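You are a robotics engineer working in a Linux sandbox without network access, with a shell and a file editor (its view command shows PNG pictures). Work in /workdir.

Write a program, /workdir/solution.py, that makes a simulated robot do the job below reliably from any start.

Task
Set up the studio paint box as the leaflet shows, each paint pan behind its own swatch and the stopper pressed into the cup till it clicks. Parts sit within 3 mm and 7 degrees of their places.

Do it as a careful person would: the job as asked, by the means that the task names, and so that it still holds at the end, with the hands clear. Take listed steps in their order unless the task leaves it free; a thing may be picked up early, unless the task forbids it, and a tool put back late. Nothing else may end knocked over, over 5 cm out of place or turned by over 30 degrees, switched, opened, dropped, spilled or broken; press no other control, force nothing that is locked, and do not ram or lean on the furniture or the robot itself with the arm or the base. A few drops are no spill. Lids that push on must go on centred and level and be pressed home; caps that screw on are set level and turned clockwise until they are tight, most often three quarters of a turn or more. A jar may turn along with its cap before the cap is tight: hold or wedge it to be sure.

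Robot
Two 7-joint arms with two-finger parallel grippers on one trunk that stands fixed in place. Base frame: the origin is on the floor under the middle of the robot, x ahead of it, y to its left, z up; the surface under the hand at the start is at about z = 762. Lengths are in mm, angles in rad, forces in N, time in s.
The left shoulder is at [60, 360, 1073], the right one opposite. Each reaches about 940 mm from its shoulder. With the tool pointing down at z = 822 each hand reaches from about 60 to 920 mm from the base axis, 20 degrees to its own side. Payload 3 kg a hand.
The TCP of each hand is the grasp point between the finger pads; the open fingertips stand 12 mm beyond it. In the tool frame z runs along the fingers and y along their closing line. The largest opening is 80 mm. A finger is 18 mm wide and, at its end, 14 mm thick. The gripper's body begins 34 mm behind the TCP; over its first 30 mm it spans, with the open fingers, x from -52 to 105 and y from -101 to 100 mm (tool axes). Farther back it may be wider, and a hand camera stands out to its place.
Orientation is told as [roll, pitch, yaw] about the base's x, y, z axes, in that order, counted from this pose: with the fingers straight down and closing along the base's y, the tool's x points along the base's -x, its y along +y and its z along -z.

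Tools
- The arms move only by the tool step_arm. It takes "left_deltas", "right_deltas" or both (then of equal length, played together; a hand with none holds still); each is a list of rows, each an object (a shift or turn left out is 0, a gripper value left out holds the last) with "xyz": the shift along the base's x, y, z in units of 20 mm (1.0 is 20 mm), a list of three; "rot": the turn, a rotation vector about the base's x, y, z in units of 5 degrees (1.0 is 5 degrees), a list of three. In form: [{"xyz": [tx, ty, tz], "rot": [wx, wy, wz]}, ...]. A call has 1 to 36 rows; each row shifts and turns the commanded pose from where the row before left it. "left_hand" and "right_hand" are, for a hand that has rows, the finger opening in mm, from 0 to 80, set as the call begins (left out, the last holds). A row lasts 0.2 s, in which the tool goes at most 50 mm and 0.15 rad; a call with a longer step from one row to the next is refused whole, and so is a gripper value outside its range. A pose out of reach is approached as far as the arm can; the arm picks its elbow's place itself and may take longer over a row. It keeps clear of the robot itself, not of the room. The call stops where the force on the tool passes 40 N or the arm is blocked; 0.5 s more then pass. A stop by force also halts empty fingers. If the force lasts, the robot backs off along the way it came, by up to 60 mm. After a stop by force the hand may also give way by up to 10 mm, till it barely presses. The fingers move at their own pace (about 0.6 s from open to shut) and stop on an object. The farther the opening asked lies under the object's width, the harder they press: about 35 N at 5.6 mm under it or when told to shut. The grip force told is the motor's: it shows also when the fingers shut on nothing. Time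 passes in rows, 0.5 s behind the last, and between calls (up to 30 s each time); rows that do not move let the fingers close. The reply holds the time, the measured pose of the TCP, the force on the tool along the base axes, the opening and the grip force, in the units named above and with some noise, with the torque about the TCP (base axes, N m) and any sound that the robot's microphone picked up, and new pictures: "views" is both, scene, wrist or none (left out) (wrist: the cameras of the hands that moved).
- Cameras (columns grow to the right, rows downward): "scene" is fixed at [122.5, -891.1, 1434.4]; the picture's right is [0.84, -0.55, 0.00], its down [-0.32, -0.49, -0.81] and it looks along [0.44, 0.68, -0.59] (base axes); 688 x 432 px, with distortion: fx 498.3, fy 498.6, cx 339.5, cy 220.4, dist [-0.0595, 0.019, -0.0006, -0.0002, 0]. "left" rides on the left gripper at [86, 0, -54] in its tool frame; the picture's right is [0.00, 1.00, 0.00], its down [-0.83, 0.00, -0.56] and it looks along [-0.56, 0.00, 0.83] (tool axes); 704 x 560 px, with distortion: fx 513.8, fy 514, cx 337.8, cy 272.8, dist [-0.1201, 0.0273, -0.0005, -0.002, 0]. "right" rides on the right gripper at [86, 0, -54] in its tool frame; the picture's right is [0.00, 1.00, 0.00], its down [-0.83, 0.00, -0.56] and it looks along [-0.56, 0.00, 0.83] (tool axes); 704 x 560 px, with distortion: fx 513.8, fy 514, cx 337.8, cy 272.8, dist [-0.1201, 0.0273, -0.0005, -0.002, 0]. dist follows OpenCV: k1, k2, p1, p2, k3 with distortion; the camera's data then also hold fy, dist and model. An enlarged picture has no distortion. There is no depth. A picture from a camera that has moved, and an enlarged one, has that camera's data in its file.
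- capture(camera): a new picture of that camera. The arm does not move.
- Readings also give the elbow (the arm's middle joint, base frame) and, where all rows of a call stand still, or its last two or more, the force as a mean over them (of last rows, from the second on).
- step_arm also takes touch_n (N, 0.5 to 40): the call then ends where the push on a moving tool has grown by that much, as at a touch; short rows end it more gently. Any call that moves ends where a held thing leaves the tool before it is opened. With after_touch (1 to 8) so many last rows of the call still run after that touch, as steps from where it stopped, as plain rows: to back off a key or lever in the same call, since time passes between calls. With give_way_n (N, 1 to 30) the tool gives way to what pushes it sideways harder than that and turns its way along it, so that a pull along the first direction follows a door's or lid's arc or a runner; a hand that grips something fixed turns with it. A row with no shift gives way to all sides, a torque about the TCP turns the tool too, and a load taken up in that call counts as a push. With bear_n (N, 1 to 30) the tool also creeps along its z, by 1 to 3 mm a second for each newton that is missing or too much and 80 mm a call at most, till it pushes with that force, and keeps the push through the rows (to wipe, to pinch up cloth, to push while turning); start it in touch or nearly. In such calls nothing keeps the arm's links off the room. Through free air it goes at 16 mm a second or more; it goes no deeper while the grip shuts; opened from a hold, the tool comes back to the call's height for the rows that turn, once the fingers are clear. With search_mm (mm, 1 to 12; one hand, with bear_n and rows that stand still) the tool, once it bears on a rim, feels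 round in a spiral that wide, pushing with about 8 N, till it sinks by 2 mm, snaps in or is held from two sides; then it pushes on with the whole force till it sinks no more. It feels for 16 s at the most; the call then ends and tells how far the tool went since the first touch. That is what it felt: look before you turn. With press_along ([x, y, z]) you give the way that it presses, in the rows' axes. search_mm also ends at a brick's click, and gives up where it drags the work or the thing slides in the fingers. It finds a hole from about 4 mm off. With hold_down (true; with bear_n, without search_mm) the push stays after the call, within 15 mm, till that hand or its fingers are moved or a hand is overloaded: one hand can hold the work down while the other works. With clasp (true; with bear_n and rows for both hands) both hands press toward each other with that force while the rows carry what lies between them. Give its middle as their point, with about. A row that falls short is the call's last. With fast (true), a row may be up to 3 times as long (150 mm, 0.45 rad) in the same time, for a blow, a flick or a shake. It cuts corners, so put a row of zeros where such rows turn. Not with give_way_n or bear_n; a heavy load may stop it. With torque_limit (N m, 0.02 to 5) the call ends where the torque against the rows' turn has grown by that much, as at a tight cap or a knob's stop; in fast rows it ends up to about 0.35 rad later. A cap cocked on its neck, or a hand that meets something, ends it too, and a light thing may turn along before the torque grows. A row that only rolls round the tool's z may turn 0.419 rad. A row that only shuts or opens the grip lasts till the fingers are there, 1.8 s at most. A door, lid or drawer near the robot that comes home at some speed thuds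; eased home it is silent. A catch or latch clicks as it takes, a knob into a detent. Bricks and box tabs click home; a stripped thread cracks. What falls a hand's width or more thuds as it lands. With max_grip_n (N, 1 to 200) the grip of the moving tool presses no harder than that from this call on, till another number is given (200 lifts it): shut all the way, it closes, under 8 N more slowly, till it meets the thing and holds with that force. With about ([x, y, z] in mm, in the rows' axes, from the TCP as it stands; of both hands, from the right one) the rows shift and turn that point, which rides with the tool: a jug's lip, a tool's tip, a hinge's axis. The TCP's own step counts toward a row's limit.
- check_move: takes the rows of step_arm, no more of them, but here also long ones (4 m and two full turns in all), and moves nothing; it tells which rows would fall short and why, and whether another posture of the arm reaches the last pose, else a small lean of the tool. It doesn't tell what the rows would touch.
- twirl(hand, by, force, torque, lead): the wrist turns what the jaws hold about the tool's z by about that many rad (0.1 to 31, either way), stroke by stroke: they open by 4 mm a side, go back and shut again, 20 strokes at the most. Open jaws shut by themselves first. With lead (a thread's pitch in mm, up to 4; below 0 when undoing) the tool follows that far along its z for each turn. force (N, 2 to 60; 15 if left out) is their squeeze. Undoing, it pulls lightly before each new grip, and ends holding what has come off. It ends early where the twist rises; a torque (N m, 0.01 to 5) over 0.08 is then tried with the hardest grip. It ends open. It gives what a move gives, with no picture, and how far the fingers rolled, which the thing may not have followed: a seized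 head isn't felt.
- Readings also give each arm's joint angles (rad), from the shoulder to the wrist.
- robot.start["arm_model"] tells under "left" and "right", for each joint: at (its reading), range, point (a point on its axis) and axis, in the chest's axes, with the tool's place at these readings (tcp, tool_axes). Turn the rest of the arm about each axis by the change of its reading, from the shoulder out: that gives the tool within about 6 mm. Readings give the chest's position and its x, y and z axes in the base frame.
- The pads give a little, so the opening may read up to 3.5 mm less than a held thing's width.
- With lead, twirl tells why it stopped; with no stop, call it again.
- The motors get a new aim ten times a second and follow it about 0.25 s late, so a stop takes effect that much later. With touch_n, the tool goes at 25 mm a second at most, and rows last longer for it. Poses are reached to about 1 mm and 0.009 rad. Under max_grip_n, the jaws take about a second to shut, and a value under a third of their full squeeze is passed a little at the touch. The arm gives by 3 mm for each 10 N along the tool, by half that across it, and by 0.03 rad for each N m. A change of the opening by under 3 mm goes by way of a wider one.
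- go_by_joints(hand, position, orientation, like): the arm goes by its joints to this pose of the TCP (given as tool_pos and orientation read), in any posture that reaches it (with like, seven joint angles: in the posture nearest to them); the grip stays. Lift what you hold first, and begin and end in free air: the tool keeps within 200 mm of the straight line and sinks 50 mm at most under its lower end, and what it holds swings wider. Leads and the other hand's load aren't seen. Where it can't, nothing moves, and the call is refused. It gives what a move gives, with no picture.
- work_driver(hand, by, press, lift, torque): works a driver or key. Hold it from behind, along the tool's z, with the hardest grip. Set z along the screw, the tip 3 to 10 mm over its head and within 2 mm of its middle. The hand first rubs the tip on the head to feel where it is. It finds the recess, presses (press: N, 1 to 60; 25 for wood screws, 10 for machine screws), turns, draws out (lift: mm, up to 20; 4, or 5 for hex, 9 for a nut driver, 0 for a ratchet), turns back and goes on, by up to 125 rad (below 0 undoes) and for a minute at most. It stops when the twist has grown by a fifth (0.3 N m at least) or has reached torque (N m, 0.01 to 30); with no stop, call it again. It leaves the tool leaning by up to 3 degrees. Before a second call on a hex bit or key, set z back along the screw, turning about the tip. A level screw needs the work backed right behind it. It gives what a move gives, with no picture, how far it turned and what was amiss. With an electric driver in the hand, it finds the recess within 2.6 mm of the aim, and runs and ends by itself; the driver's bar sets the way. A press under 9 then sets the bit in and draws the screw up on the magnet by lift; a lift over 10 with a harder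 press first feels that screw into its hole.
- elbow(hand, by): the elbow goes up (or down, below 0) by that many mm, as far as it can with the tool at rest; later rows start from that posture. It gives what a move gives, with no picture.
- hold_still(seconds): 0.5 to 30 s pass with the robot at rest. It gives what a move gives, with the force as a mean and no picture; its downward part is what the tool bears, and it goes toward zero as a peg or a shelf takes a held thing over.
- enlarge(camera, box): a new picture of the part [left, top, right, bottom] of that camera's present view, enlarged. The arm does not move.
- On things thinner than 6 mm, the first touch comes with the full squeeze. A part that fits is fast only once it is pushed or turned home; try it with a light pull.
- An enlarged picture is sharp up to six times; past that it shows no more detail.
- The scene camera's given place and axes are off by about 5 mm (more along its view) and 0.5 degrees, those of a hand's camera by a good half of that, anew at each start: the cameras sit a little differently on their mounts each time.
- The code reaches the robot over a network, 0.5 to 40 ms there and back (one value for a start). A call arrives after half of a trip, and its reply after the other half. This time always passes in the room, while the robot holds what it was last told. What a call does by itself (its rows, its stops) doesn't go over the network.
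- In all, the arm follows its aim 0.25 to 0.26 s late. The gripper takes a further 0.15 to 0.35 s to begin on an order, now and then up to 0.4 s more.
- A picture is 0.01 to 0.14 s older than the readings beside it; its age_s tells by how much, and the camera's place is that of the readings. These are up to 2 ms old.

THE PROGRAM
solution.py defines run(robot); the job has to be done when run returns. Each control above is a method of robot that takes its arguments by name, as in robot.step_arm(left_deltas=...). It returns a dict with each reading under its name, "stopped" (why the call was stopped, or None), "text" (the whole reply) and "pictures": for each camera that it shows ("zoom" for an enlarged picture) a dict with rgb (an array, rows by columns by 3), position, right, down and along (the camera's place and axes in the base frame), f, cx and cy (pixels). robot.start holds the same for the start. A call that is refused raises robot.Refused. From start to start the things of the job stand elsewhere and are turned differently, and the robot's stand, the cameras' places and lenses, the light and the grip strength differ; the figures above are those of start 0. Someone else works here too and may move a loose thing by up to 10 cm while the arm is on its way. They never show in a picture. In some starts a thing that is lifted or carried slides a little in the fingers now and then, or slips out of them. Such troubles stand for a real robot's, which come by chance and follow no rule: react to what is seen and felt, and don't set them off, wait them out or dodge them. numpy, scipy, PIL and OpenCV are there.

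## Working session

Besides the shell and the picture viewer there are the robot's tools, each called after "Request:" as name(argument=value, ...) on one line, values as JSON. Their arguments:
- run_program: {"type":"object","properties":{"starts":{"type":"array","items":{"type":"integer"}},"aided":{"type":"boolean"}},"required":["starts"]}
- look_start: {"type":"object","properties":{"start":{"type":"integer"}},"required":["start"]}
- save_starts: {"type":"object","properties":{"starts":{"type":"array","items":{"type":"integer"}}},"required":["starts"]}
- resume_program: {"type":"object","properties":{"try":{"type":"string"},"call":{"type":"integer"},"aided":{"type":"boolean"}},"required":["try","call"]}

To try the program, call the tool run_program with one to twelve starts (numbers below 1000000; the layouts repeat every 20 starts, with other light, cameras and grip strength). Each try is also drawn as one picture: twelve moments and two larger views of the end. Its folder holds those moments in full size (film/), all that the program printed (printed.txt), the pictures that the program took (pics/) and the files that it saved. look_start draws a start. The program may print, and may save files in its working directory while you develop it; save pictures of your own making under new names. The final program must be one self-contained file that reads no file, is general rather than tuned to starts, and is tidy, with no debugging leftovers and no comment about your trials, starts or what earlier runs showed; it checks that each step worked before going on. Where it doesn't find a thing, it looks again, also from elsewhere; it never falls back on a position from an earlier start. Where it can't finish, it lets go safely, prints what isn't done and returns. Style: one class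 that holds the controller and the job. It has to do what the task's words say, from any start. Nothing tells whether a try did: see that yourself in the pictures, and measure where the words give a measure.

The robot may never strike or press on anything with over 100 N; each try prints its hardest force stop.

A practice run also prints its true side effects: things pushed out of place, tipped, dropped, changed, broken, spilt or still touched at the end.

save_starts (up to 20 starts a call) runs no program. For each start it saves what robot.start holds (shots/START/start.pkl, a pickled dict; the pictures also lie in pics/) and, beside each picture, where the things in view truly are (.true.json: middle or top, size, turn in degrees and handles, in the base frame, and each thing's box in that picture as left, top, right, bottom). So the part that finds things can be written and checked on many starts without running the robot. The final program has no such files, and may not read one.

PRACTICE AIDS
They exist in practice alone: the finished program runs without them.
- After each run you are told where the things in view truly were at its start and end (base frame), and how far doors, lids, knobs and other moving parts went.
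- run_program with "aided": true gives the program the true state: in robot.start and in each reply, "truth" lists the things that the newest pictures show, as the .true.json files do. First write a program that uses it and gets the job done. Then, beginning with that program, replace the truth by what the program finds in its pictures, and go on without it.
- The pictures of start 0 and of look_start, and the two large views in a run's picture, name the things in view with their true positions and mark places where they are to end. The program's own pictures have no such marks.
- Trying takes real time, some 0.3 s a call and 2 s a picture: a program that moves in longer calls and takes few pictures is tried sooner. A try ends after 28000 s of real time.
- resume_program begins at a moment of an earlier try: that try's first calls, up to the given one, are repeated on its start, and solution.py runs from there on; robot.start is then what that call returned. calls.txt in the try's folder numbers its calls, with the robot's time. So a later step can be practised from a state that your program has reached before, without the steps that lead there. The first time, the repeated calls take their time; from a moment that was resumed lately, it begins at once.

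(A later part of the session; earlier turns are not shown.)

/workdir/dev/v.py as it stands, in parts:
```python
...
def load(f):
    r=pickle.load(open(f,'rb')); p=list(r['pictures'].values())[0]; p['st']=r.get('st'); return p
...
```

```bash
cd /workdir; cat solution.py; cat dev/t9.py dev/v.py
```

```text
import numpy as np, pickle, cv2
from scipy.spatial.transform import Rotation as Rot
R0=np.diag([-1.,1,-1])
def E(*a): return Rot.from_euler('xyz',a,degrees=True)
class B:
    def __init__(s,robot):
        s.r=robot; s.st=robot.start; s.n=0
        s.cp={h:s.pos(h) for h in ('left','right')}; s.cr={h:s.rot(h) for h in ('left','right')}
    def pos(s,h): return np.array(s.st[h+'_tool_pos'],float)
    def rot(s,h): return Rot.from_euler('xyz',s.st[h+'_orientation'])
    def rows(s,h,p,R,step=45,astep=0.14):
        d=np.array(p,float)-s.cp[h]; w=(R*s.cr[h].inv()).as_rotvec()
        n=int(max(1,np.ceil(np.linalg.norm(d)/step),np.ceil(np.linalg.norm(w)/astep)))
        return [{'xyz':list(d/n/20),'rot':list(np.degrees(w)/n/5)} for _ in range(n)]
    def rep(s,h,tag='go'):
        print(tag,h,np.round(s.cp[h],1),'err',np.round(s.pos(h)-s.cp[h],1),np.round((s.rot(h)*s.cr[h].inv()).as_rotvec(degrees=True),2),'F',s.st[h+'_contact_force'],'w',s.st[h+'_gripper_width'],s.st[h+'_finger_force'],s.st['stopped'],s.st['time'])
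    def go(s,h,p,R=None,step=45,still=2,**k):
        if R is None: R=s.cr[h]
        if not isinstance(R,Rot): R=E(*R)
        s.st=s.r.step_arm(**{h+'_deltas':s.rows(h,p,R,step)+[{'xyz':[0,0,0]}]*still},**k)
        s.cp[h]=np.array(p,float); s.cr[h]=R
        s.rep(h)
        return s.st
    def look(s,h,target,dist,yaw,pitch,**k):
        R=E(0,pitch,yaw); M=R.as_matrix()@R0
        al=M@np.array([-.5617,0,.8273]); cam=np.array(target)-dist*al
        return s.go(h,cam-M@np.array([86,0,-54]),R,**k)
    def save(s,res,name):
        res=dict(res); res['st']={k:v for k,v in s.st.items() if k not in('pictures','arm_model')}
        pickle.dump(res,open(f'{name}.pkl','wb'))
    def cap(s,c,name):
        res=s.r.capture(camera=c); s.save(res,name); return res
    def zoom(s,c,box,name):
        res=s.r.enlarge(camera=c,box=[int(v) for v in box]); s.save(res,name); return res
    def zat(s,c,P,half,name):
        M=s.rot(c).as_matrix()@R0; cam=s.pos(c)+M@np.array([86,0,-54])
        A=np.array([[0,1,0],[-.8273,0,-.5617],[-.5617,0,.8273]])@M.T
        q=A@(np.array(P)-cam); u=337.8+513.8*q[0]/q[2]; v=272.8+514*q[1]/q[2]; r=half*514/q[2]
        return s.zoom(c,(max(0,u-r),max(0,v-r*.8),min(704,u+r),min(560,v+r*.8)),name)
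def run(robot):
    b=B(robot); h='right'
    def sync(): b.cp[h]=b.pos(h); b.cr[h]=b.rot(h)
    def to(p,R=None,**k):
        sync(); return b.go(h,p,R,**k)
    def fine(p,R,n=3):
        for i in range(n): to(p,R,still=0)
    b.look(h,(700,-420,815),260,0,-22)
    b.cap(h,'above'); b.zat(h,(700,-420,815),85,'abovez')
    b.look(h,(590,-190,792),260,90,-35)
    b.zat(h,(590,-190,792),30,'clipside')
    b.look(h,(600,-550,782),260,0,-42)
    b.zat(h,(600,-550,782),40,'stopside'); b.zat(h,(509,-500,778),35,'panside')
    # touch the box top with shut fingers
    to((500,-250,900),(0,0,90),right_hand=0)
    to((565,-186,805),(0,0,90))
    to((565,-186,793),(0,0,90),step=1,touch_n=4,still=0); print(b.st['text'])
    b.st=robot.hold_still(seconds=.5); print(b.st['right_tool_pos'],b.st['right_mean force'])
    to((565,-186,860),(0,0,90),right_hand=48)
    # green pan
    P=np.array([509.0,-499.6,770+22.5]); R=(0,0,89)
    to(P+[0,0,60],R); b.cap(h,'pick')
    to(P+[0,0,10],R); fine(P+[0,0,10],R); to(P,R,step=5)
    to(P,R,right_hand=0,still=4); print(b.st['text']); b.cap(h,'held0')
    to(P+[0,0,60],R,step=15); b.cap(h,'held1'); b.zat(h,b.pos(h)-[0,0,13],32,'held1z')
    T=np.array([519.0+.8,-185.2-.8,785.9-1.2]); Rb=E(1.13,0,-87.34)
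    S=T+Rb.apply([-85,-46,22.5]); R=Rb*E(0,0,180)
    to(S+[0,0,60],R,step=25); b.cap(h,'place')
    to(S+[0,0,3],R,step=15); fine(S+[0,0,3],R,4); b.cap(h,'hover')
    for k in range(5):
        to(b.pos(h)*[0,0,1]+S*[1,1,0]+[0,0,-3],R,step=1,touch_n=6,still=0)
        if b.st['stopped']: break
    print(b.st['text'])
    b.st=robot.hold_still(seconds=.5); print(b.st['right_tool_pos'],b.st['right_mean force']); b.cap(h,'seat')
    to(b.pos(h),R,right_hand=45,still=3); to(b.pos(h)+[0,0,70],R,step=15); b.cap(h,'after'); b.zat(h,S-[0,0,20],40,'afterz')
    # small moves near full stretch
    for x in (800,830,845,855,862):
        G=np.array([x,-560,900.]); R=(0,0,90)
        if x==800: to((500,-560,900),R); R=(0,0,0); to((600,-600,900),R)
        G=np.array([x-32,-640,900.]); R=(0,0,0)
        to(G,R); fine(G,R,2); print(b.st['right_joint angles'])
    r=robot.check_move(right_deltas=[{'xyz':[2,0,0]}]); print(r)
import sys; sys.path.insert(0,'/workdir/dev')
exec(open('/workdir/dev/geo.py').read()+open('/workdir/dev/vis.py').read())
from v import *
np.set_printoptions(suppress=True,linewidth=200,precision=2)
from scipy.optimize import least_squares
def mkview(p,fix=np.eye(4)):
    G=np.eye(4); A=np.array([p['right'],p['down'],p['along']],float).T; U,_,V=np.linalg.svd(A); G[:3,:3]=U@V; G[:3,3]=p['position']
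    free=np.zeros(p['rgb'].shape[:2],np.uint8); free[5:-5,5:-5]=1
    if 'dist' in p: free[415:,:165]=0; free[415:,520:]=0
    return Record(rgb=cv2.GaussianBlur(p['rgb'].astype(np.float32),(0,0),.7),raw=p['rgb'],given=G,eye=G@fix,focal=np.array([p['f'],p.get('fy',p['f'])]),centre=np.array([p['cx'],p['cy']]),dist=np.array(p.get('dist',np.zeros(5)),float),free=free)
def marks(*L):
    o=[(*trace(l,1.2),c) for l,c in L]
    return (np.vstack([a for a,b,c in o]),np.vstack([b for a,b,c in o]),np.concatenate([np.full(len(a),c) for a,b,c in o]))
def draw(view,items,g=.7):
    im=gam(view.raw,g).copy()
    for shape,T in items:
        P,_,c=model_edges(shape,T,view,[])
        if len(P)==0: continue
        for (u,v),k in zip(project(view,apply(T,P)),c): cv2.circle(im,(int(round(u*16)),int(round(v*16))),12,(255,0,0) if k==0 else (255,255,0),-1,cv2.LINE_AA,4)
    return im[::-1,::-1]
L=[]
for v in (18,-46):
    L.append((ring(93,9.5,0,.4,(-38.5,v-31.45)),-1))
    for i in range(6):
        if (v,i)!=(-46,5): L.append((ring(12.5,5.6,1,.4,(-116+31*i,v-28.65)),1))
BOX=Record(solids=[block((-140,140),(-88,88),(-25,0))],marks=marks(*L),silhouette=False)
if __name__=='__main__':
    ps=[load(f'../runs/003_start0/calr{i}.pkl') for i in range(11)]
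    vs=[mkview(p) for p in ps]; T=pose((520,-186,786),-87,0,1.1)
    E=[]
    for v in vs:
        Ti,s=refine(BOX,T,v); E.append(find_edges(BOX,Ti,v,[],.6)); print(Ti[:3,3],np.degrees(gap(T,Ti)[3:]),round(s,2),np.median(abs(misfit(E[-1],Ti,v))))
    for sel in (range(11),[0,2,4,5,7,8],[1,3,6,9,10],[0,2,4,8]):
        x=np.zeros(12)
        for it in range(3):
            x=solve(lambda x:np.concatenate([misfit(E[i],T@nudge(x[:6]),vs[i],vs[i].given@nudge(x[6:])) for i in sel]),np.concatenate([E[i].weight for i in sel]),[10,10,10,.1,.1,.1,3,3,3,.006,.006,.006],1.0,x)
        print((T@nudge(x[:6]))[:3,3],np.degrees(x[3:6]),x[6:9],x[9:]*1e3, apply(inv(nudge(x[6:])),[0,40,93]))
        if len(sel)==11: np.save('out/fixr.npy',nudge(x[6:])); np.save('out/boxT.npy',T@nudge(x[:6]))
    fix=np.load('out/fixr.npy')
    for p in ps:
        Ti,s=refine(BOX,T,mkview(p,fix)); print(apply(Ti,[-38,-40,0]),np.degrees(gap(T,Ti)[3:]),round(s,2))
import pickle,cv2,numpy as np,sys
def load(f):
    r=pickle.load(open(f,'rb')); p=list(r['pictures'].values())[0]; p['st']=r.get('st'); return p
def sheet(ims,cols,out,size=None):
    if size is None: size=(ims[0].shape[1],ims[0].shape[0])
    ims=[cv2.resize(i,size,interpolation=cv2.INTER_AREA) if i.shape[:2]!=size[::-1] else i for i in ims]
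    while len(ims)%cols: ims.append(np.zeros_like(ims[0]))
    g=np.vstack([np.hstack(ims[j:j+cols]) for j in range(0,len(ims),cols)])
    cv2.imwrite(out,g[...,::-1])
def gam(im,g=0.7): return (255*(im/255.)**g).astype(np.uint8)
if __name__=='__main__':
    d=sys.argv[1]; cols=int(sys.argv[2]); out=sys.argv[3]
    sheet([gam(load(f'{d}/{n}.pkl')['rgb'][::-1,::-1]) for n in sys.argv[4:]],cols,f'/workdir/dev/out/{out}.png',(704,560))
```

```bash
cd /workdir; python3 dev/v.py runs/005_start0 2 a above abovez clipside stopside; python3 dev/v.py runs/005_start0 2 b panside pick held0 held1;  python3 dev/v.py runs/005_start0 3 c held1z place hover seat after afterz; ls runs/005_start0; cat runs/005_start0/calls.txt | cut -c1-150 | head -20
```

```text
above.pkl
abovez.pkl
after.pkl
afterz.pkl
calls.txt
clipside.pkl
film
film.png
held0.pkl
held1.pkl
held1z.pkl
hover.pkl
panside.pkl
pick.pkl
pics
place.pkl
printed.txt
seat.pkl
solution.py
stopside.pkl
1 2.2 s step_arm
2 2.2 s capture
3 2.3 s enlarge
4 5.7 s step_arm
5 5.7 s enlarge
6 9.1 s step_arm
7 9.1 s enlarge
8 9.1 s enlarge
9 12.7 s step_arm
10 14.2 s step_arm
11 16.5 s step_arm
12 17.5 s hold_still
13 18.9 s step_arm
14 21.4 s step_arm
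15 21.4 s capture
16 22.8 s step_arm
17 23.5 s step_arm
18 24.3 s step_arm
19 25.0 s step_arm
20 26.3 s step_arm
```

View /workdir/dev/out/a.png

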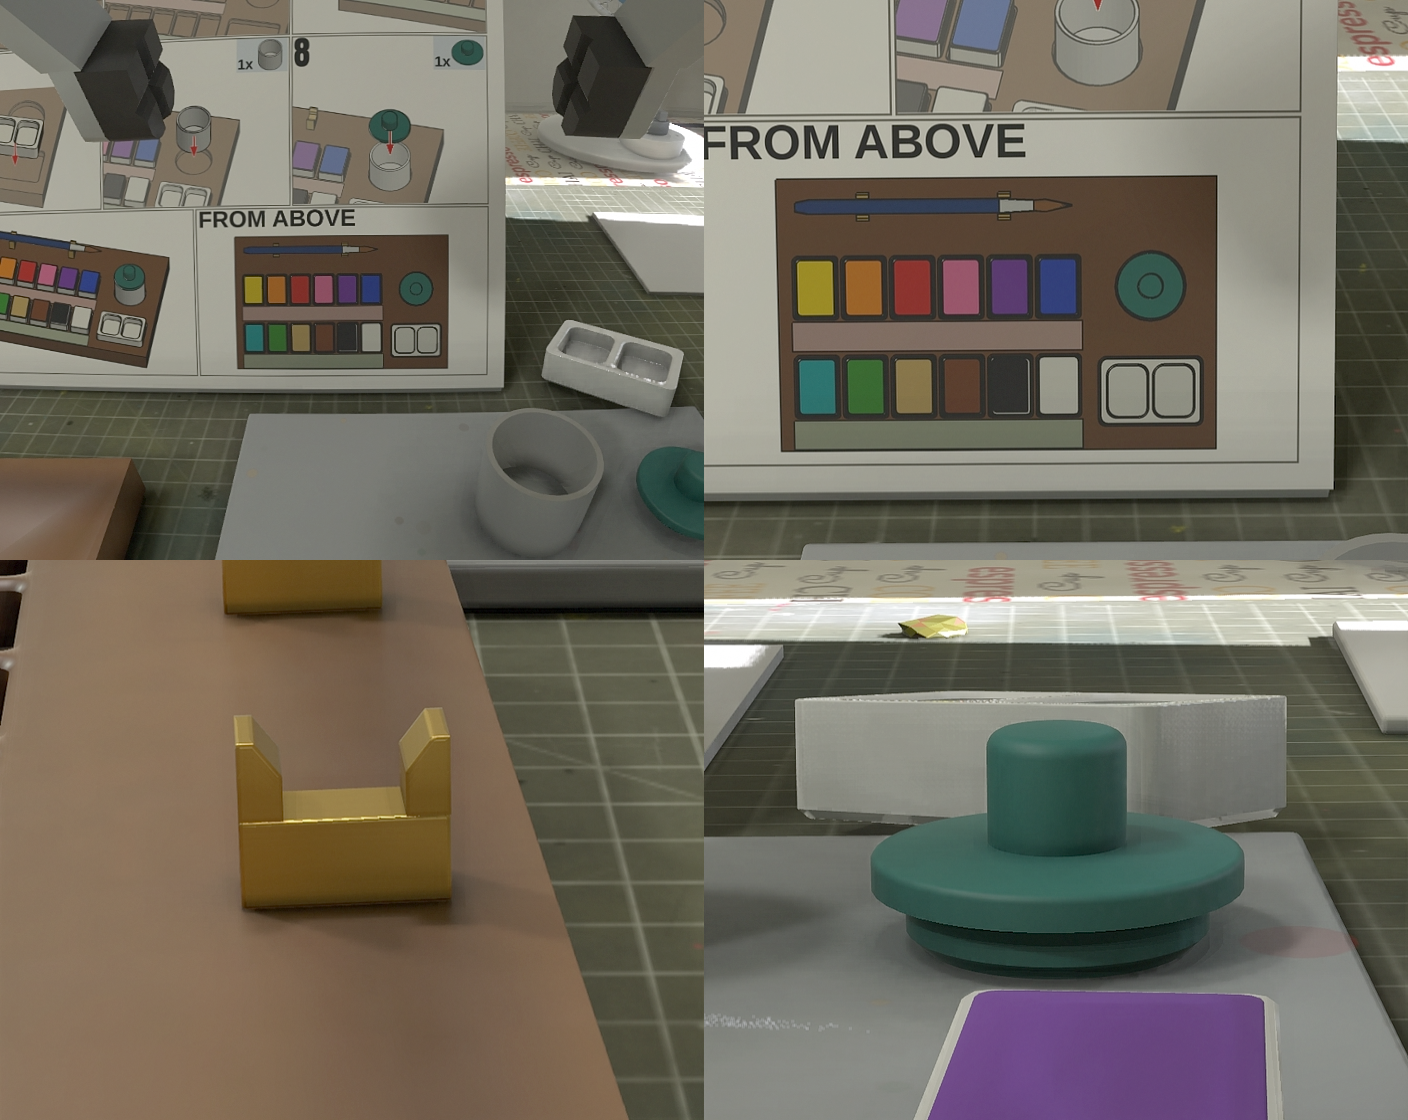

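View /workdir/dev/out/b.png

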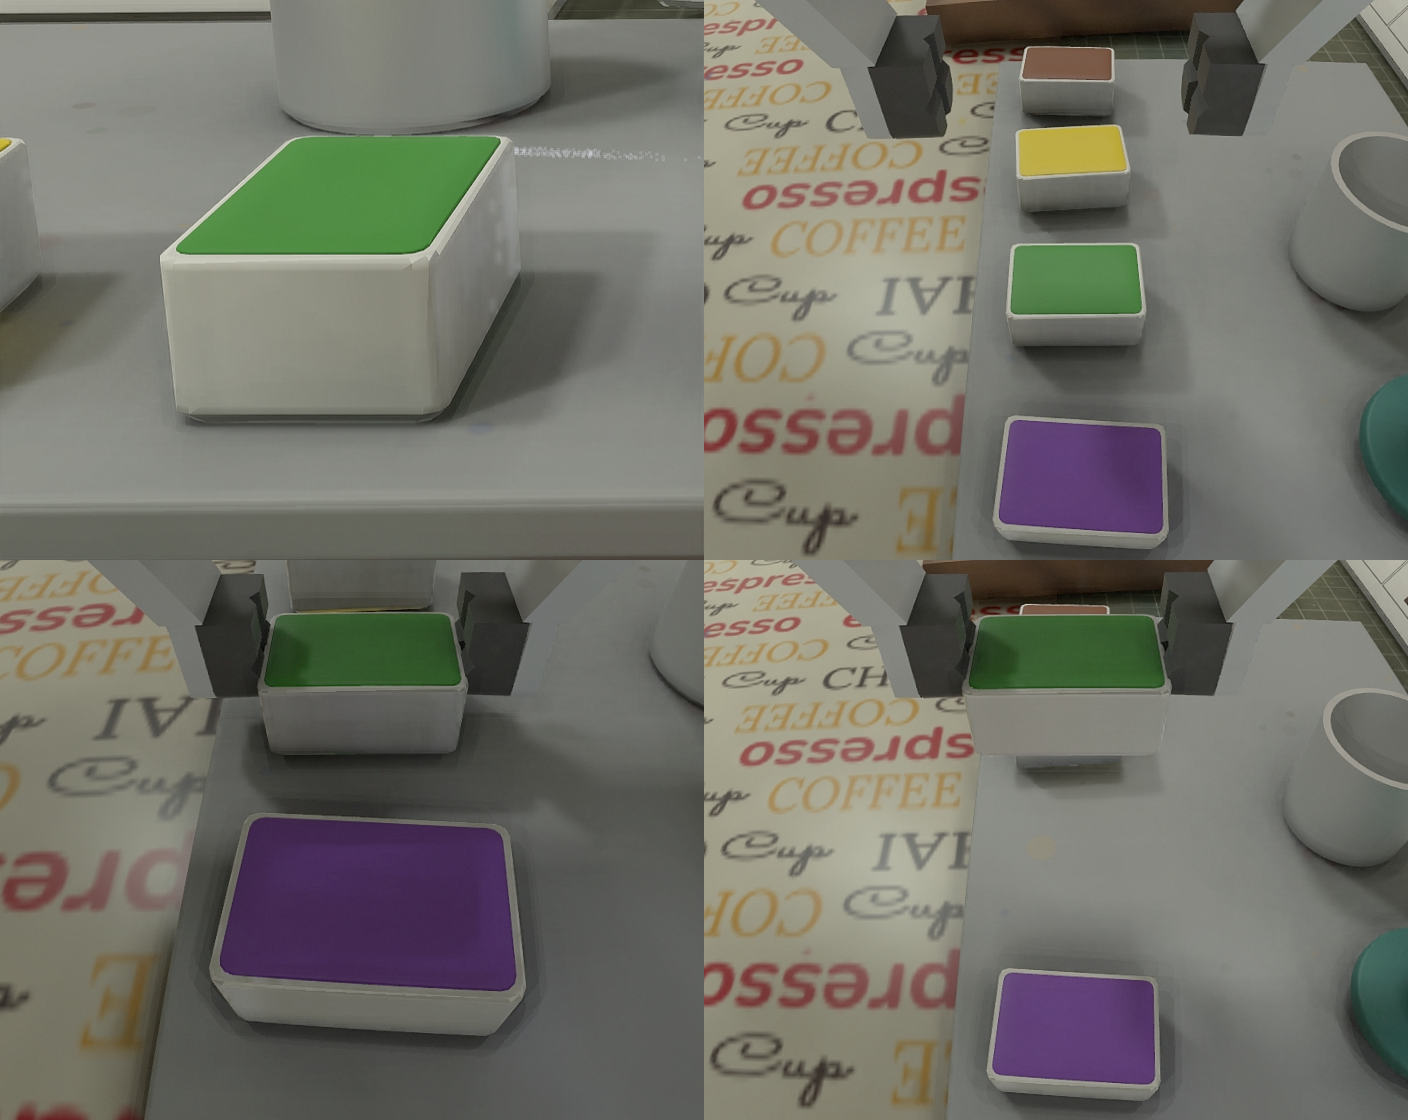

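View /workdir/dev/out/c.png

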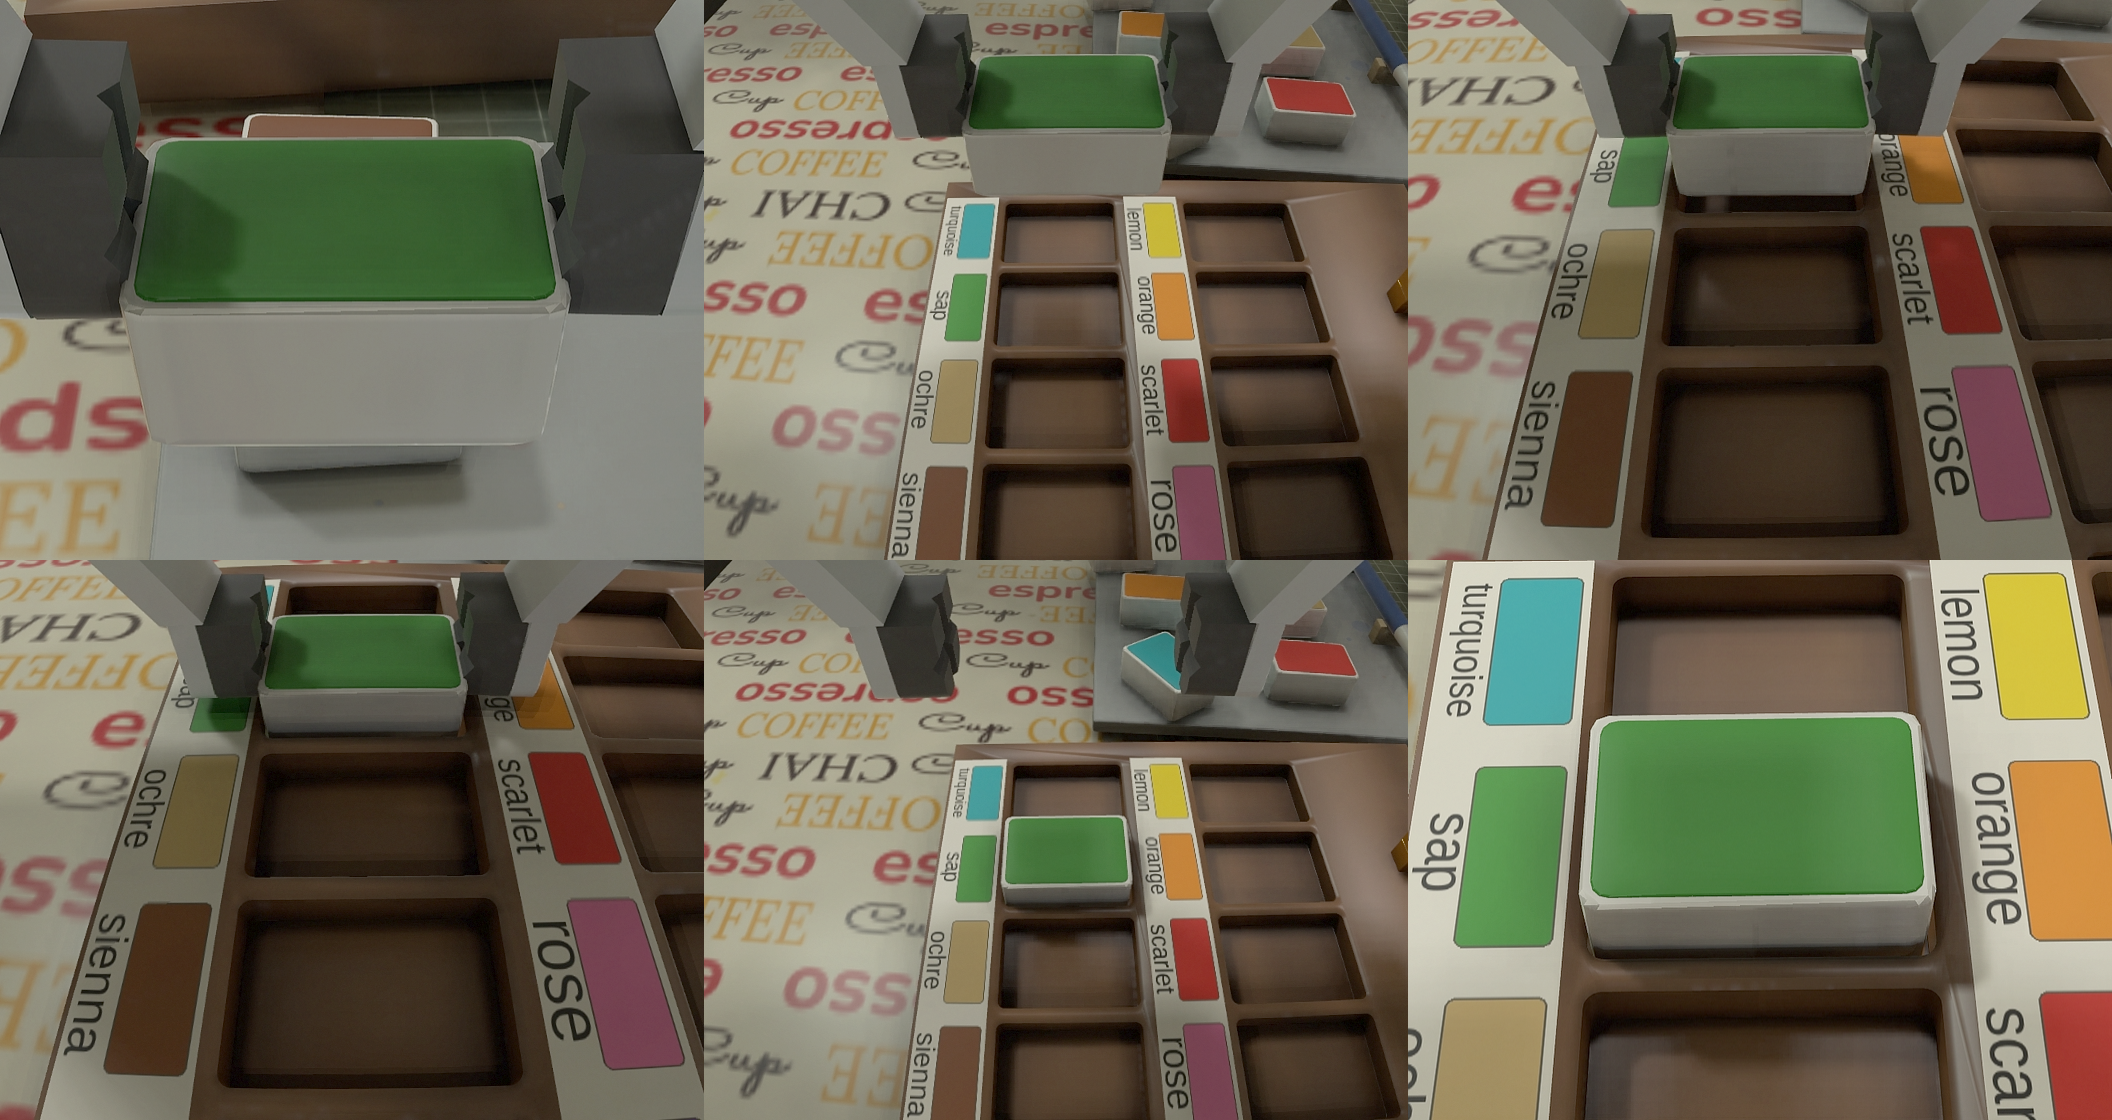

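View /workdir/start0/pics/000_scene.png

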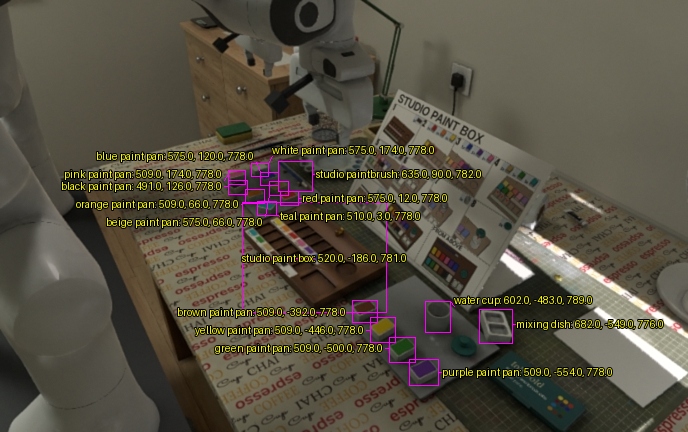

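```bash
cd /workdir; ls runs/002_start0 runs/003_start0 | tr '\n' ' '; echo; ls shots/0 shots/0/pics; python3 - <<'E'
import pickle,json
s=pickle.load(open('shots/0/start.pkl','rb'))
print([k for k in s])
for h in ('left','right'):
    m=s['arm_model'][h]
    print(json.dumps(m)[:1500])
print({k:(v if k!='rgb' else v.shape) for k,v in s['pictures']['right'].items()})
for n in range(20):
    s=pickle.load(open(f'shots/{n}/start.pkl','rb')); print(n,s['left_tool_pos'],s['left_orientation'],s['right_tool_pos'],s['right_orientation'],s['chest position'])
E
head -c 900 shots/0/pics/000_right.true.json; cat dev/t10.py | head -60
```

```text
runs/002_start0: box0.pkl box1.pkl calls.txt film film.png leaf.pkl leafz0.pkl leafz1.pkl leafz2.pkl leafz3.pkl leafz4.pkl pics printed.txt scene.pkl solution.py tray0.pkl tray1.pkl tray1b.pkl  runs/003_start0: boxz0_0.pkl boxz0_1.pkl boxz0_2.pkl boxz0_3.pkl boxz0_4.pkl boxz0_5.pkl boxz2_0.pkl boxz2_1.pkl boxz2_2.pkl boxz2_3.pkl boxz2_4.pkl boxz2_5.pkl brush4a.pkl brush4b.pkl brush5a.pkl brush5b.pkl call0.pkl call1.pkl call2.pkl call3.pkl call4.pkl call5.pkl call6.pkl calls.txt calr0.pkl calr1.pkl calr10.pkl calr2.pkl calr3.pkl calr4.pkl calr5.pkl calr6.pkl calr7.pkl calr8.pkl calr9.pkl clipa.pkl clipb.pkl cup0.pkl cup1.pkl cupz0.pkl cupz1.pkl dishz0.pkl dishz1.pkl film film.png hand0.pkl hand1.pkl handz0.pkl handz1.pkl panz0.pkl panz1.pkl pics printed.txt solution.py stopz0.pkl stopz1.pkl 
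shots/0:
pics
start.pkl

shots/0/pics:
000_left.json
000_left.png
000_left.true.json
000_right.json
000_right.png
000_right.true.json
000_scene.json
000_scene.png
000_scene.true.json
['stopped', 'text', 'time', 'left_tool_pos', 'left_orientation', 'left_contact_force', 'left_torque', 'left_gripper_width', 'left_finger_force', 'left_joint angles', 'left_elbow', 'right_tool_pos', 'right_orientation', 'right_contact_force', 'right_torque', 'right_gripper_width', 'right_finger_force', 'right_joint angles', 'right_elbow', 'chest position', 'chest axes', 'pictures', 'arm_model']
{"at": [0.13526, 0.12898, 0.09617, 2.00748, -0.01449, 1.00583, 0.23841], "range": [[-2.86234, 2.86234], [-1.72788, 1.72788], [-2.86234, 2.86234], [0.10472, 3.03687], [-2.86234, 2.86234], [-0.57596, 3.12414], [-3.64774, 2.07694]], "point": [[60.0, 360.0, 0.0], [60.0, 360.0, 0.0], [100.3, 354.5, 313.4], [179.9, 335.7, 302.8], [538.3, 249.8, 166.9], [538.3, 249.8, 166.9], [623.8, 229.1, 59.9]], "axis": [[0.0, 0.0, -1.0], [0.1348, 0.9909, 0.0], [-0.1275, 0.0173, -0.9917], [0.2285, 0.9735, -0.0124], [-0.8207, 0.1995, 0.5354], [0.2361, 0.9717, -0.0001], [0.0001, 0.0, 1.0]], "slides": [false, false, false, false, false, false, false], "tcp": [623.8, 229.1, -40.1], "tool_axes": [[-1.0, 0.0, 0.0001], [0.0, 1.0, 0.0], [-0.0001, 0.0, -1.0]]}
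{"at": [0.16144, -0.17925, 0.09233, 2.26788, 0.01902, 1.05208, 0.24278], "range": [[-2.86234, 2.86234], [-1.72788, 1.72788], [-2.86234, 2.86234], [0.10472, 3.03687], [-2.86234, 2.86234], [-0.57596, 3.12414], [-3.64774, 2.07694]], "point": [[60.0, -360.0, 0.0], [60.0, -360.0, 0.0], [4.4, -369.1, 310.9], [83.0, -348.5, 325.6], [446.0, -257.0, 206.9], [446.0, -257.0, 206.9], [531.4, -235.8, 99.9]], "axis": [[0.0, 0.0, 1.0], [-0.1607, 0.987, 0.0], [-0.1759, -0.0286, 0.984], [-0.2496, 0.9682, -0.0164], [0.843, 0.2089, -0.4957], [-0.2405, 0.9706, 0.0], [0.0001, 0.0, -1.0]], "slides": [false, false, false, false, false, false, false], "tcp": [531.4, -235.8, -0.1], "tool_axes": [[-1.0, -0.0001, 0.0], [-0.0001, 1.0, 0.0], [0.0001, 0.0, -1.0]]}
{'position': array([ 444.4, -234.9, 1128.3]), 'right': array([-4.0e-04,  1.0e+00, -1.1e-03]), 'down': array([0.8273, 0.0009, 0.5618]), 'along': array([ 5.618e-01, -6.000e-04, -8.273e-01]), 'f': 513.8, 'cx': 337.8, 'cy': 272.8, 'fy': 514.0, 'dist': array([-0.1201,  0.0273, -0.0005, -0.002 ,  0.    ]), 'model': 'radial', 'age_s': 0.109, 'rgb': (560, 704, 3)}
0 [623.9, 229.0, 1032.9] [-0.001, 0.0, 0.0] [531.6, -235.9, 1072.8] [0.0, 0.0, 0.0] [0.2, -0.1, 1073.1]
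1 [540.4, 252.1, 1022.8] [0.0, 0.0, 0.0] [538.0, -290.0, 1031.3] [0.0, 0.0, 0.0] [0.1, -0.1, 1073.1]
2 [503.3, 220.5, 1031.0] [0.0, 0.0, 0.0] [628.5, -168.4, 1075.3] [0.0, 0.0, 0.0] [-0.1, -0.0, 1073.1]
3 [552.5, 248.1, 1032.8] [0.0, 0.0, 0.0] [537.2, -163.9, 1049.4] [0.0, 0.0, 0.0] [-0.2, -0.0, 1073.1]
4 [608.0, 181.7, 1075.3] [0.0, 0.0, 0.0] [501.3, -270.1, 1024.0] [0.0, 0.0, 0.0] [-0.0, 0.1, 1073.0]
5 [551.6, 262.3, 1110.2] [0.0, 0.0, 0.0] [494.9, -144.5, 1046.1] [0.0, 0.0, 0.0] [-0.0, -0.0, 1072.9]
6 [631.3, 293.6, 1076.8] [0.0, 0.0, 0.0] [590.3, -299.5, 1033.1] [0.0, 0.0, 0.0] [-0.0, -0.0, 1073.0]
7 [564.9, 208.6, 1035.1] [0.0, 0.0, 0.0] [599.2, -311.4, 1078.2] [0.0, 0.0, 0.0] [-0.1, 0.0, 1073.0]
8 [533.1, 221.6, 1109.7] [0.0, 0.0, 0.0] [476.5, -281.4, 1101.4] [0.0, 0.0, 0.0] [0.0, 0.0, 1073.0]
9 [505.9, 166.3, 1082.1] [0.0, 0.0, 0.0] [563.3, -211.4, 1047.0] [0.0, 0.0, 0.0] [0.0, 0.0, 1073.0]
10 [560.3, 252.3, 1112.4] [0.0, 0.0, 0.0] [487.5, -192.8, 1025.4] [0.0, 0.0, 0.0] [0.0, -0.1, 1073.0]
11 [588.8, 237.9, 1082.2] [0.0, -0.001, 0.0] [580.3, -221.7, 1018.9] [0.0, 0.0, 0.0] [0.0, 0.1, 1073.0]
12 [564.3, 139.9, 1054.6] [0.0, 0.0, 0.0] [477.7, -209.4, 1072.3] [0.0, 0.0, 0.0] [0.0, 0.1, 1073.1]
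13 [614.6, 158.3, 1034.5] [0.0, 0.0, 0.0] [580.8, -285.2, 1063.6] [0.0, 0.0, 0.0] [-0.0, -0.0, 1073.2]
14 [524.7, 246.6, 1072.9] [0.0, 0.0, 0.0] [592.4, -206.4, 1032.3] [0.0, 0.0, 0.0] [-0.1, 0.1, 1073.1]
15 [566.2, 289.3, 1075.4] [0.0, 0.0, 0.0] [601.1, -227.8, 1090.2] [0.0, 0.0, 0.0] [0.1, -0.1, 1073.1]
16 [561.2, 297.3, 1108.0] [0.0, 0.0, 0.0] [493.2, -166.4, 1069.2] [0.0, 0.0, 0.0] [-0.2, 0.2, 1073.1]
17 [495.8, 209.8, 1098.3] [0.0, 0.0, 0.0] [584.9, -218.2, 1096.7] [0.0, 0.0, 0.0] [0.2, -0.2, 1073.1]
18 [520.2, 211.1, 1113.0] [0.0, 0.0, 0.0] [471.4, -204.6, 1067.9] [0.0, 0.0, 0.0] [-0.1, 0.0, 1073.1]
19 [603.4, 278.1, 1051.9] [0.0, 0.0, 0.0] [640.6, -248.6, 1108.4] [0.0, 0.0, 0.0] [0.1, 0.1, 1072.8]
{"time_s": 0.0, "things": [{"name": "studio paint box", "centre": [520.0, -186.0, 781.0], "size": [280.0, 176.0, 39.0], "yaw": -87.0, "tilt": 1, "foot_top_z": [759.0, 802.0], "box": [172, -38, 653, 205]}, {"name": "yellow paint pan", "centre": [509.0, -446.0, 778.0], "size": [26.0, 38.0, 17.0], "yaw": -87.0, "tilt": 0, "foot_top_z": [770.0, 787.0], "box": [-15, 23, 56, 93]}, {"name": "orange paint pan", "centre": [509.0, 66.0, 778.0], "size": [26.0, 38.0, 17.0], "yaw": -92.0, "tilt": 0, "foot_top_z": [770.0, 787.0]}, {"name": "red paint pan", "centre": [575.0, 12.0, 778.0], "size": [26.0, 38.0, 17.0], "yaw": -90.0, "tilt": 0, "foot_top_z": [770.0, 787.0], "box": [642, 120, 702, 179]}, {"name": "pink paint pan", "centre": [509.0, 174.0, 778.0], "size": [26.0, 38.0, 17.0], "yaw": -95.0, "tilt": 0, "foot_top_z": [770.0, 787.0]}, {"name": "purple paint pan", "centre": [509.0, -554.0, 778.0],from t9 import *
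fixr=np.load('out/fixr.npy'); fixl=nudge([-0.06,0.11,2.82,-1.07e-3,4.97e-3,-5.59e-3])
def mk(parts,mk_): return Record(solids=[solid(*p) for p in parts],marks=marks(*mk_) if mk_ else (np.zeros((0,3)),np.zeros((0,3)),np.zeros(0)),silhouette=True)
def pan(g):
    a,b,r,h,ch,pa,pb,ph=g
    return [[ring(a-ch,b-ch,max(r-ch,.3),0),ring(a,b,r,ch),ring(a,b,r,h-.5),ring(a-.4,b-.4,r-.4,h),ring(pa,pb,1.5,ph)]],[(ring(pa,pb,1.5,ph),1)]
def dish(g):
    a,b,r,h,ch,wa,wb,wc=g
    return [[ring(a-ch,b-ch,r-ch,0),ring(a,b,r,ch),ring(a,b,r,h)]],[(ring(wa,wb,5,h,(s*wc,0)),1) for s in (-1,1)]+[(ring(a,b,r,h),-1)]
def cup(g):
    r,h,ch,ri=g
    return [[circle(r-ch,0),circle(r,ch),circle(r,h)]],[(circle(ri,h),1),(circle(r,h),-1)]
def stop(g):
    rp,hp,rd,hd,rk,hk=g
    return [[circle(rp-1,0),circle(rp,1),circle(rp,hp)],[circle(rd,hp),circle(rd,hd-.7),circle(rd-.7,hd)],[circle(rk,hd),circle(rk,hk-1),circle(rk-1,hk)]],[]
def brush(g):
    r0,x1,r,x2,r2,x3,r3,x4,r4=g
    c=lambda r,x:circle(r,x)[:,[2,0,1]]
    return [[c(r0,-88),c(r,x1),c(r,x2)],[c(r2,x2),c(r3,x3)],[c(r3-.3,x3),c(r4,x4),c(.3,88)]],[]
def fitshape(fn,g,T,views,gs,ts):
    g=np.array(g,float); g0=g.copy(); x=np.zeros(6+len(g))
    for reach in (2.5,2,1.2,.8,.6,.5):
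        g=g0+x[6:]; sh=mk(*fn(g)); E=[find_edges(sh,T@nudge(x[:6]),v,[],reach) for v in views]
        def allv(g):
            p,m=fn(g); return [l for q in p for l in q]+[l for l,c in m]
        # sensitivity: nearest vertex displacement
        V=np.vstack(allv(g)); dV=np.array([(np.vstack(allv(g+d))-V)/1e-3 for d in np.eye(len(g))*1e-3])
        Ws=[]
        for e in E:
            seg=[(o+i,o+(i+1)%len(l)) for l,o in zip(allv(g),np.cumsum([0]+[len(l) for l in allv(g)])) for i in range(len(l))]
            offs=np.cumsum([0]+[len(l) for l in allv(g)]); ls=allv(g)
            for k in range(len(ls)-1):
                if len(ls[k])==len(ls[k+1]): seg+=[(offs[k]+i,offs[k+1]+i) for i in range(len(ls[k]))]
            seg=np.array(seg); A=V[seg[:,0]]; D=V[seg[:,1]]-A
            t=np.clip(((e.points[:,None]-A)*D).sum(2)/((D*D).sum(1)+1e-9),0,1); d=norm(e.points[:,None]-A-t[...,None]*D,axis=2); k=d.argmin(1); tt=t[np.arange(len(k)),k]
            Ws.append(dV[:,seg[k,0]]*(1-tt)[None,:,None]+dV[:,seg[k,1]]*tt[None,:,None])
        xg=x[6:].copy()
        def f(x):
            return np.concatenate([misfit(Record(**{**vars(e),'points':e.points+np.tensordot(x[6:]-xg,W,1)}),T@nudge(x[:6]),v) for e,v,W in zip(E,views,Ws)])
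        x=solve(f,np.concatenate([e.weight for e in E]),np.r_[ts,gs],reach/3,x)
    print(fn.__name__,g0+x[6:],(T@nudge(x[:6]))[:3,3],np.degrees(x[3:6]),np.median(abs(f(x))))
    sh=mk(*fn(g0+x[6:])); return [draw(v,[(sh,T@nudge(x[:6]))]) for v in views]
V=lambda n,f=fixr:mkview(load(f'../runs/003_start0/{n}.pkl'),f)
ims=[]
flat=[5,5,5,.003,.003,.1]
ims+=fitshape(pan,[19,13,2,16.5,1,17.6,11.7,17],pose((508.5,-499.5,770.5),-1),[V('panz0'),V('panz1')],[1,1,1,1,1,1,1,1],flat)
ims+=fitshape(dish,[32,21,4,18,1.2,12.5,16,14.5],pose((681,-548,767.5),55)@pose(pitch=0,roll=0),[V('dishz0'),V('dishz1')],[.5,.5,1,.5,.5,2,2,2],[5,5,5,.2,.2,.1])
sheet(ims,2,'out/a.png',(704,560)); ims=[]
ims+=fitshape(cup,[21,38,1,18.5],pose((601.5,-482.5,770.5)),[V('cupz0'),V('cupz1')],[1,1,1,1],flat)
ims+=fitshape(stop,[18,8,21,12,8,25],pose((600,-547.5,770.5)),[V('stopz0'),V('stopz1')],[2,2,2,2,2,3],[5,5,.3,.003,.003,.01])
sheet(ims,2,'out/b.png',(704,560)); ims=[]
ims+=fitshape(brush,[3,-80,4.5,42,4.3,64,3.5,71,3.7],pose((635,90,782.3),-90),[V('brush4a',fixl),V('brush4b',fixl),V('brush5a',fixl),V('brush5b',fixl)],[1,3,1,3,1,3,1,3,1],[5,5,5,.001,.03,.03])
sheet(ims,2,'out/c.png',(704,560))
```

```bash
cd /workdir; python3 dev/v.py runs/002_start0 2 a tray0 tray1 tray1b box0; python3 dev/v.py runs/003_start0 3 b brush4a brush4b brush5a cup0 cupz0 dishz0 dishz1 hand0 hand1
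```

```text
(no output)
```

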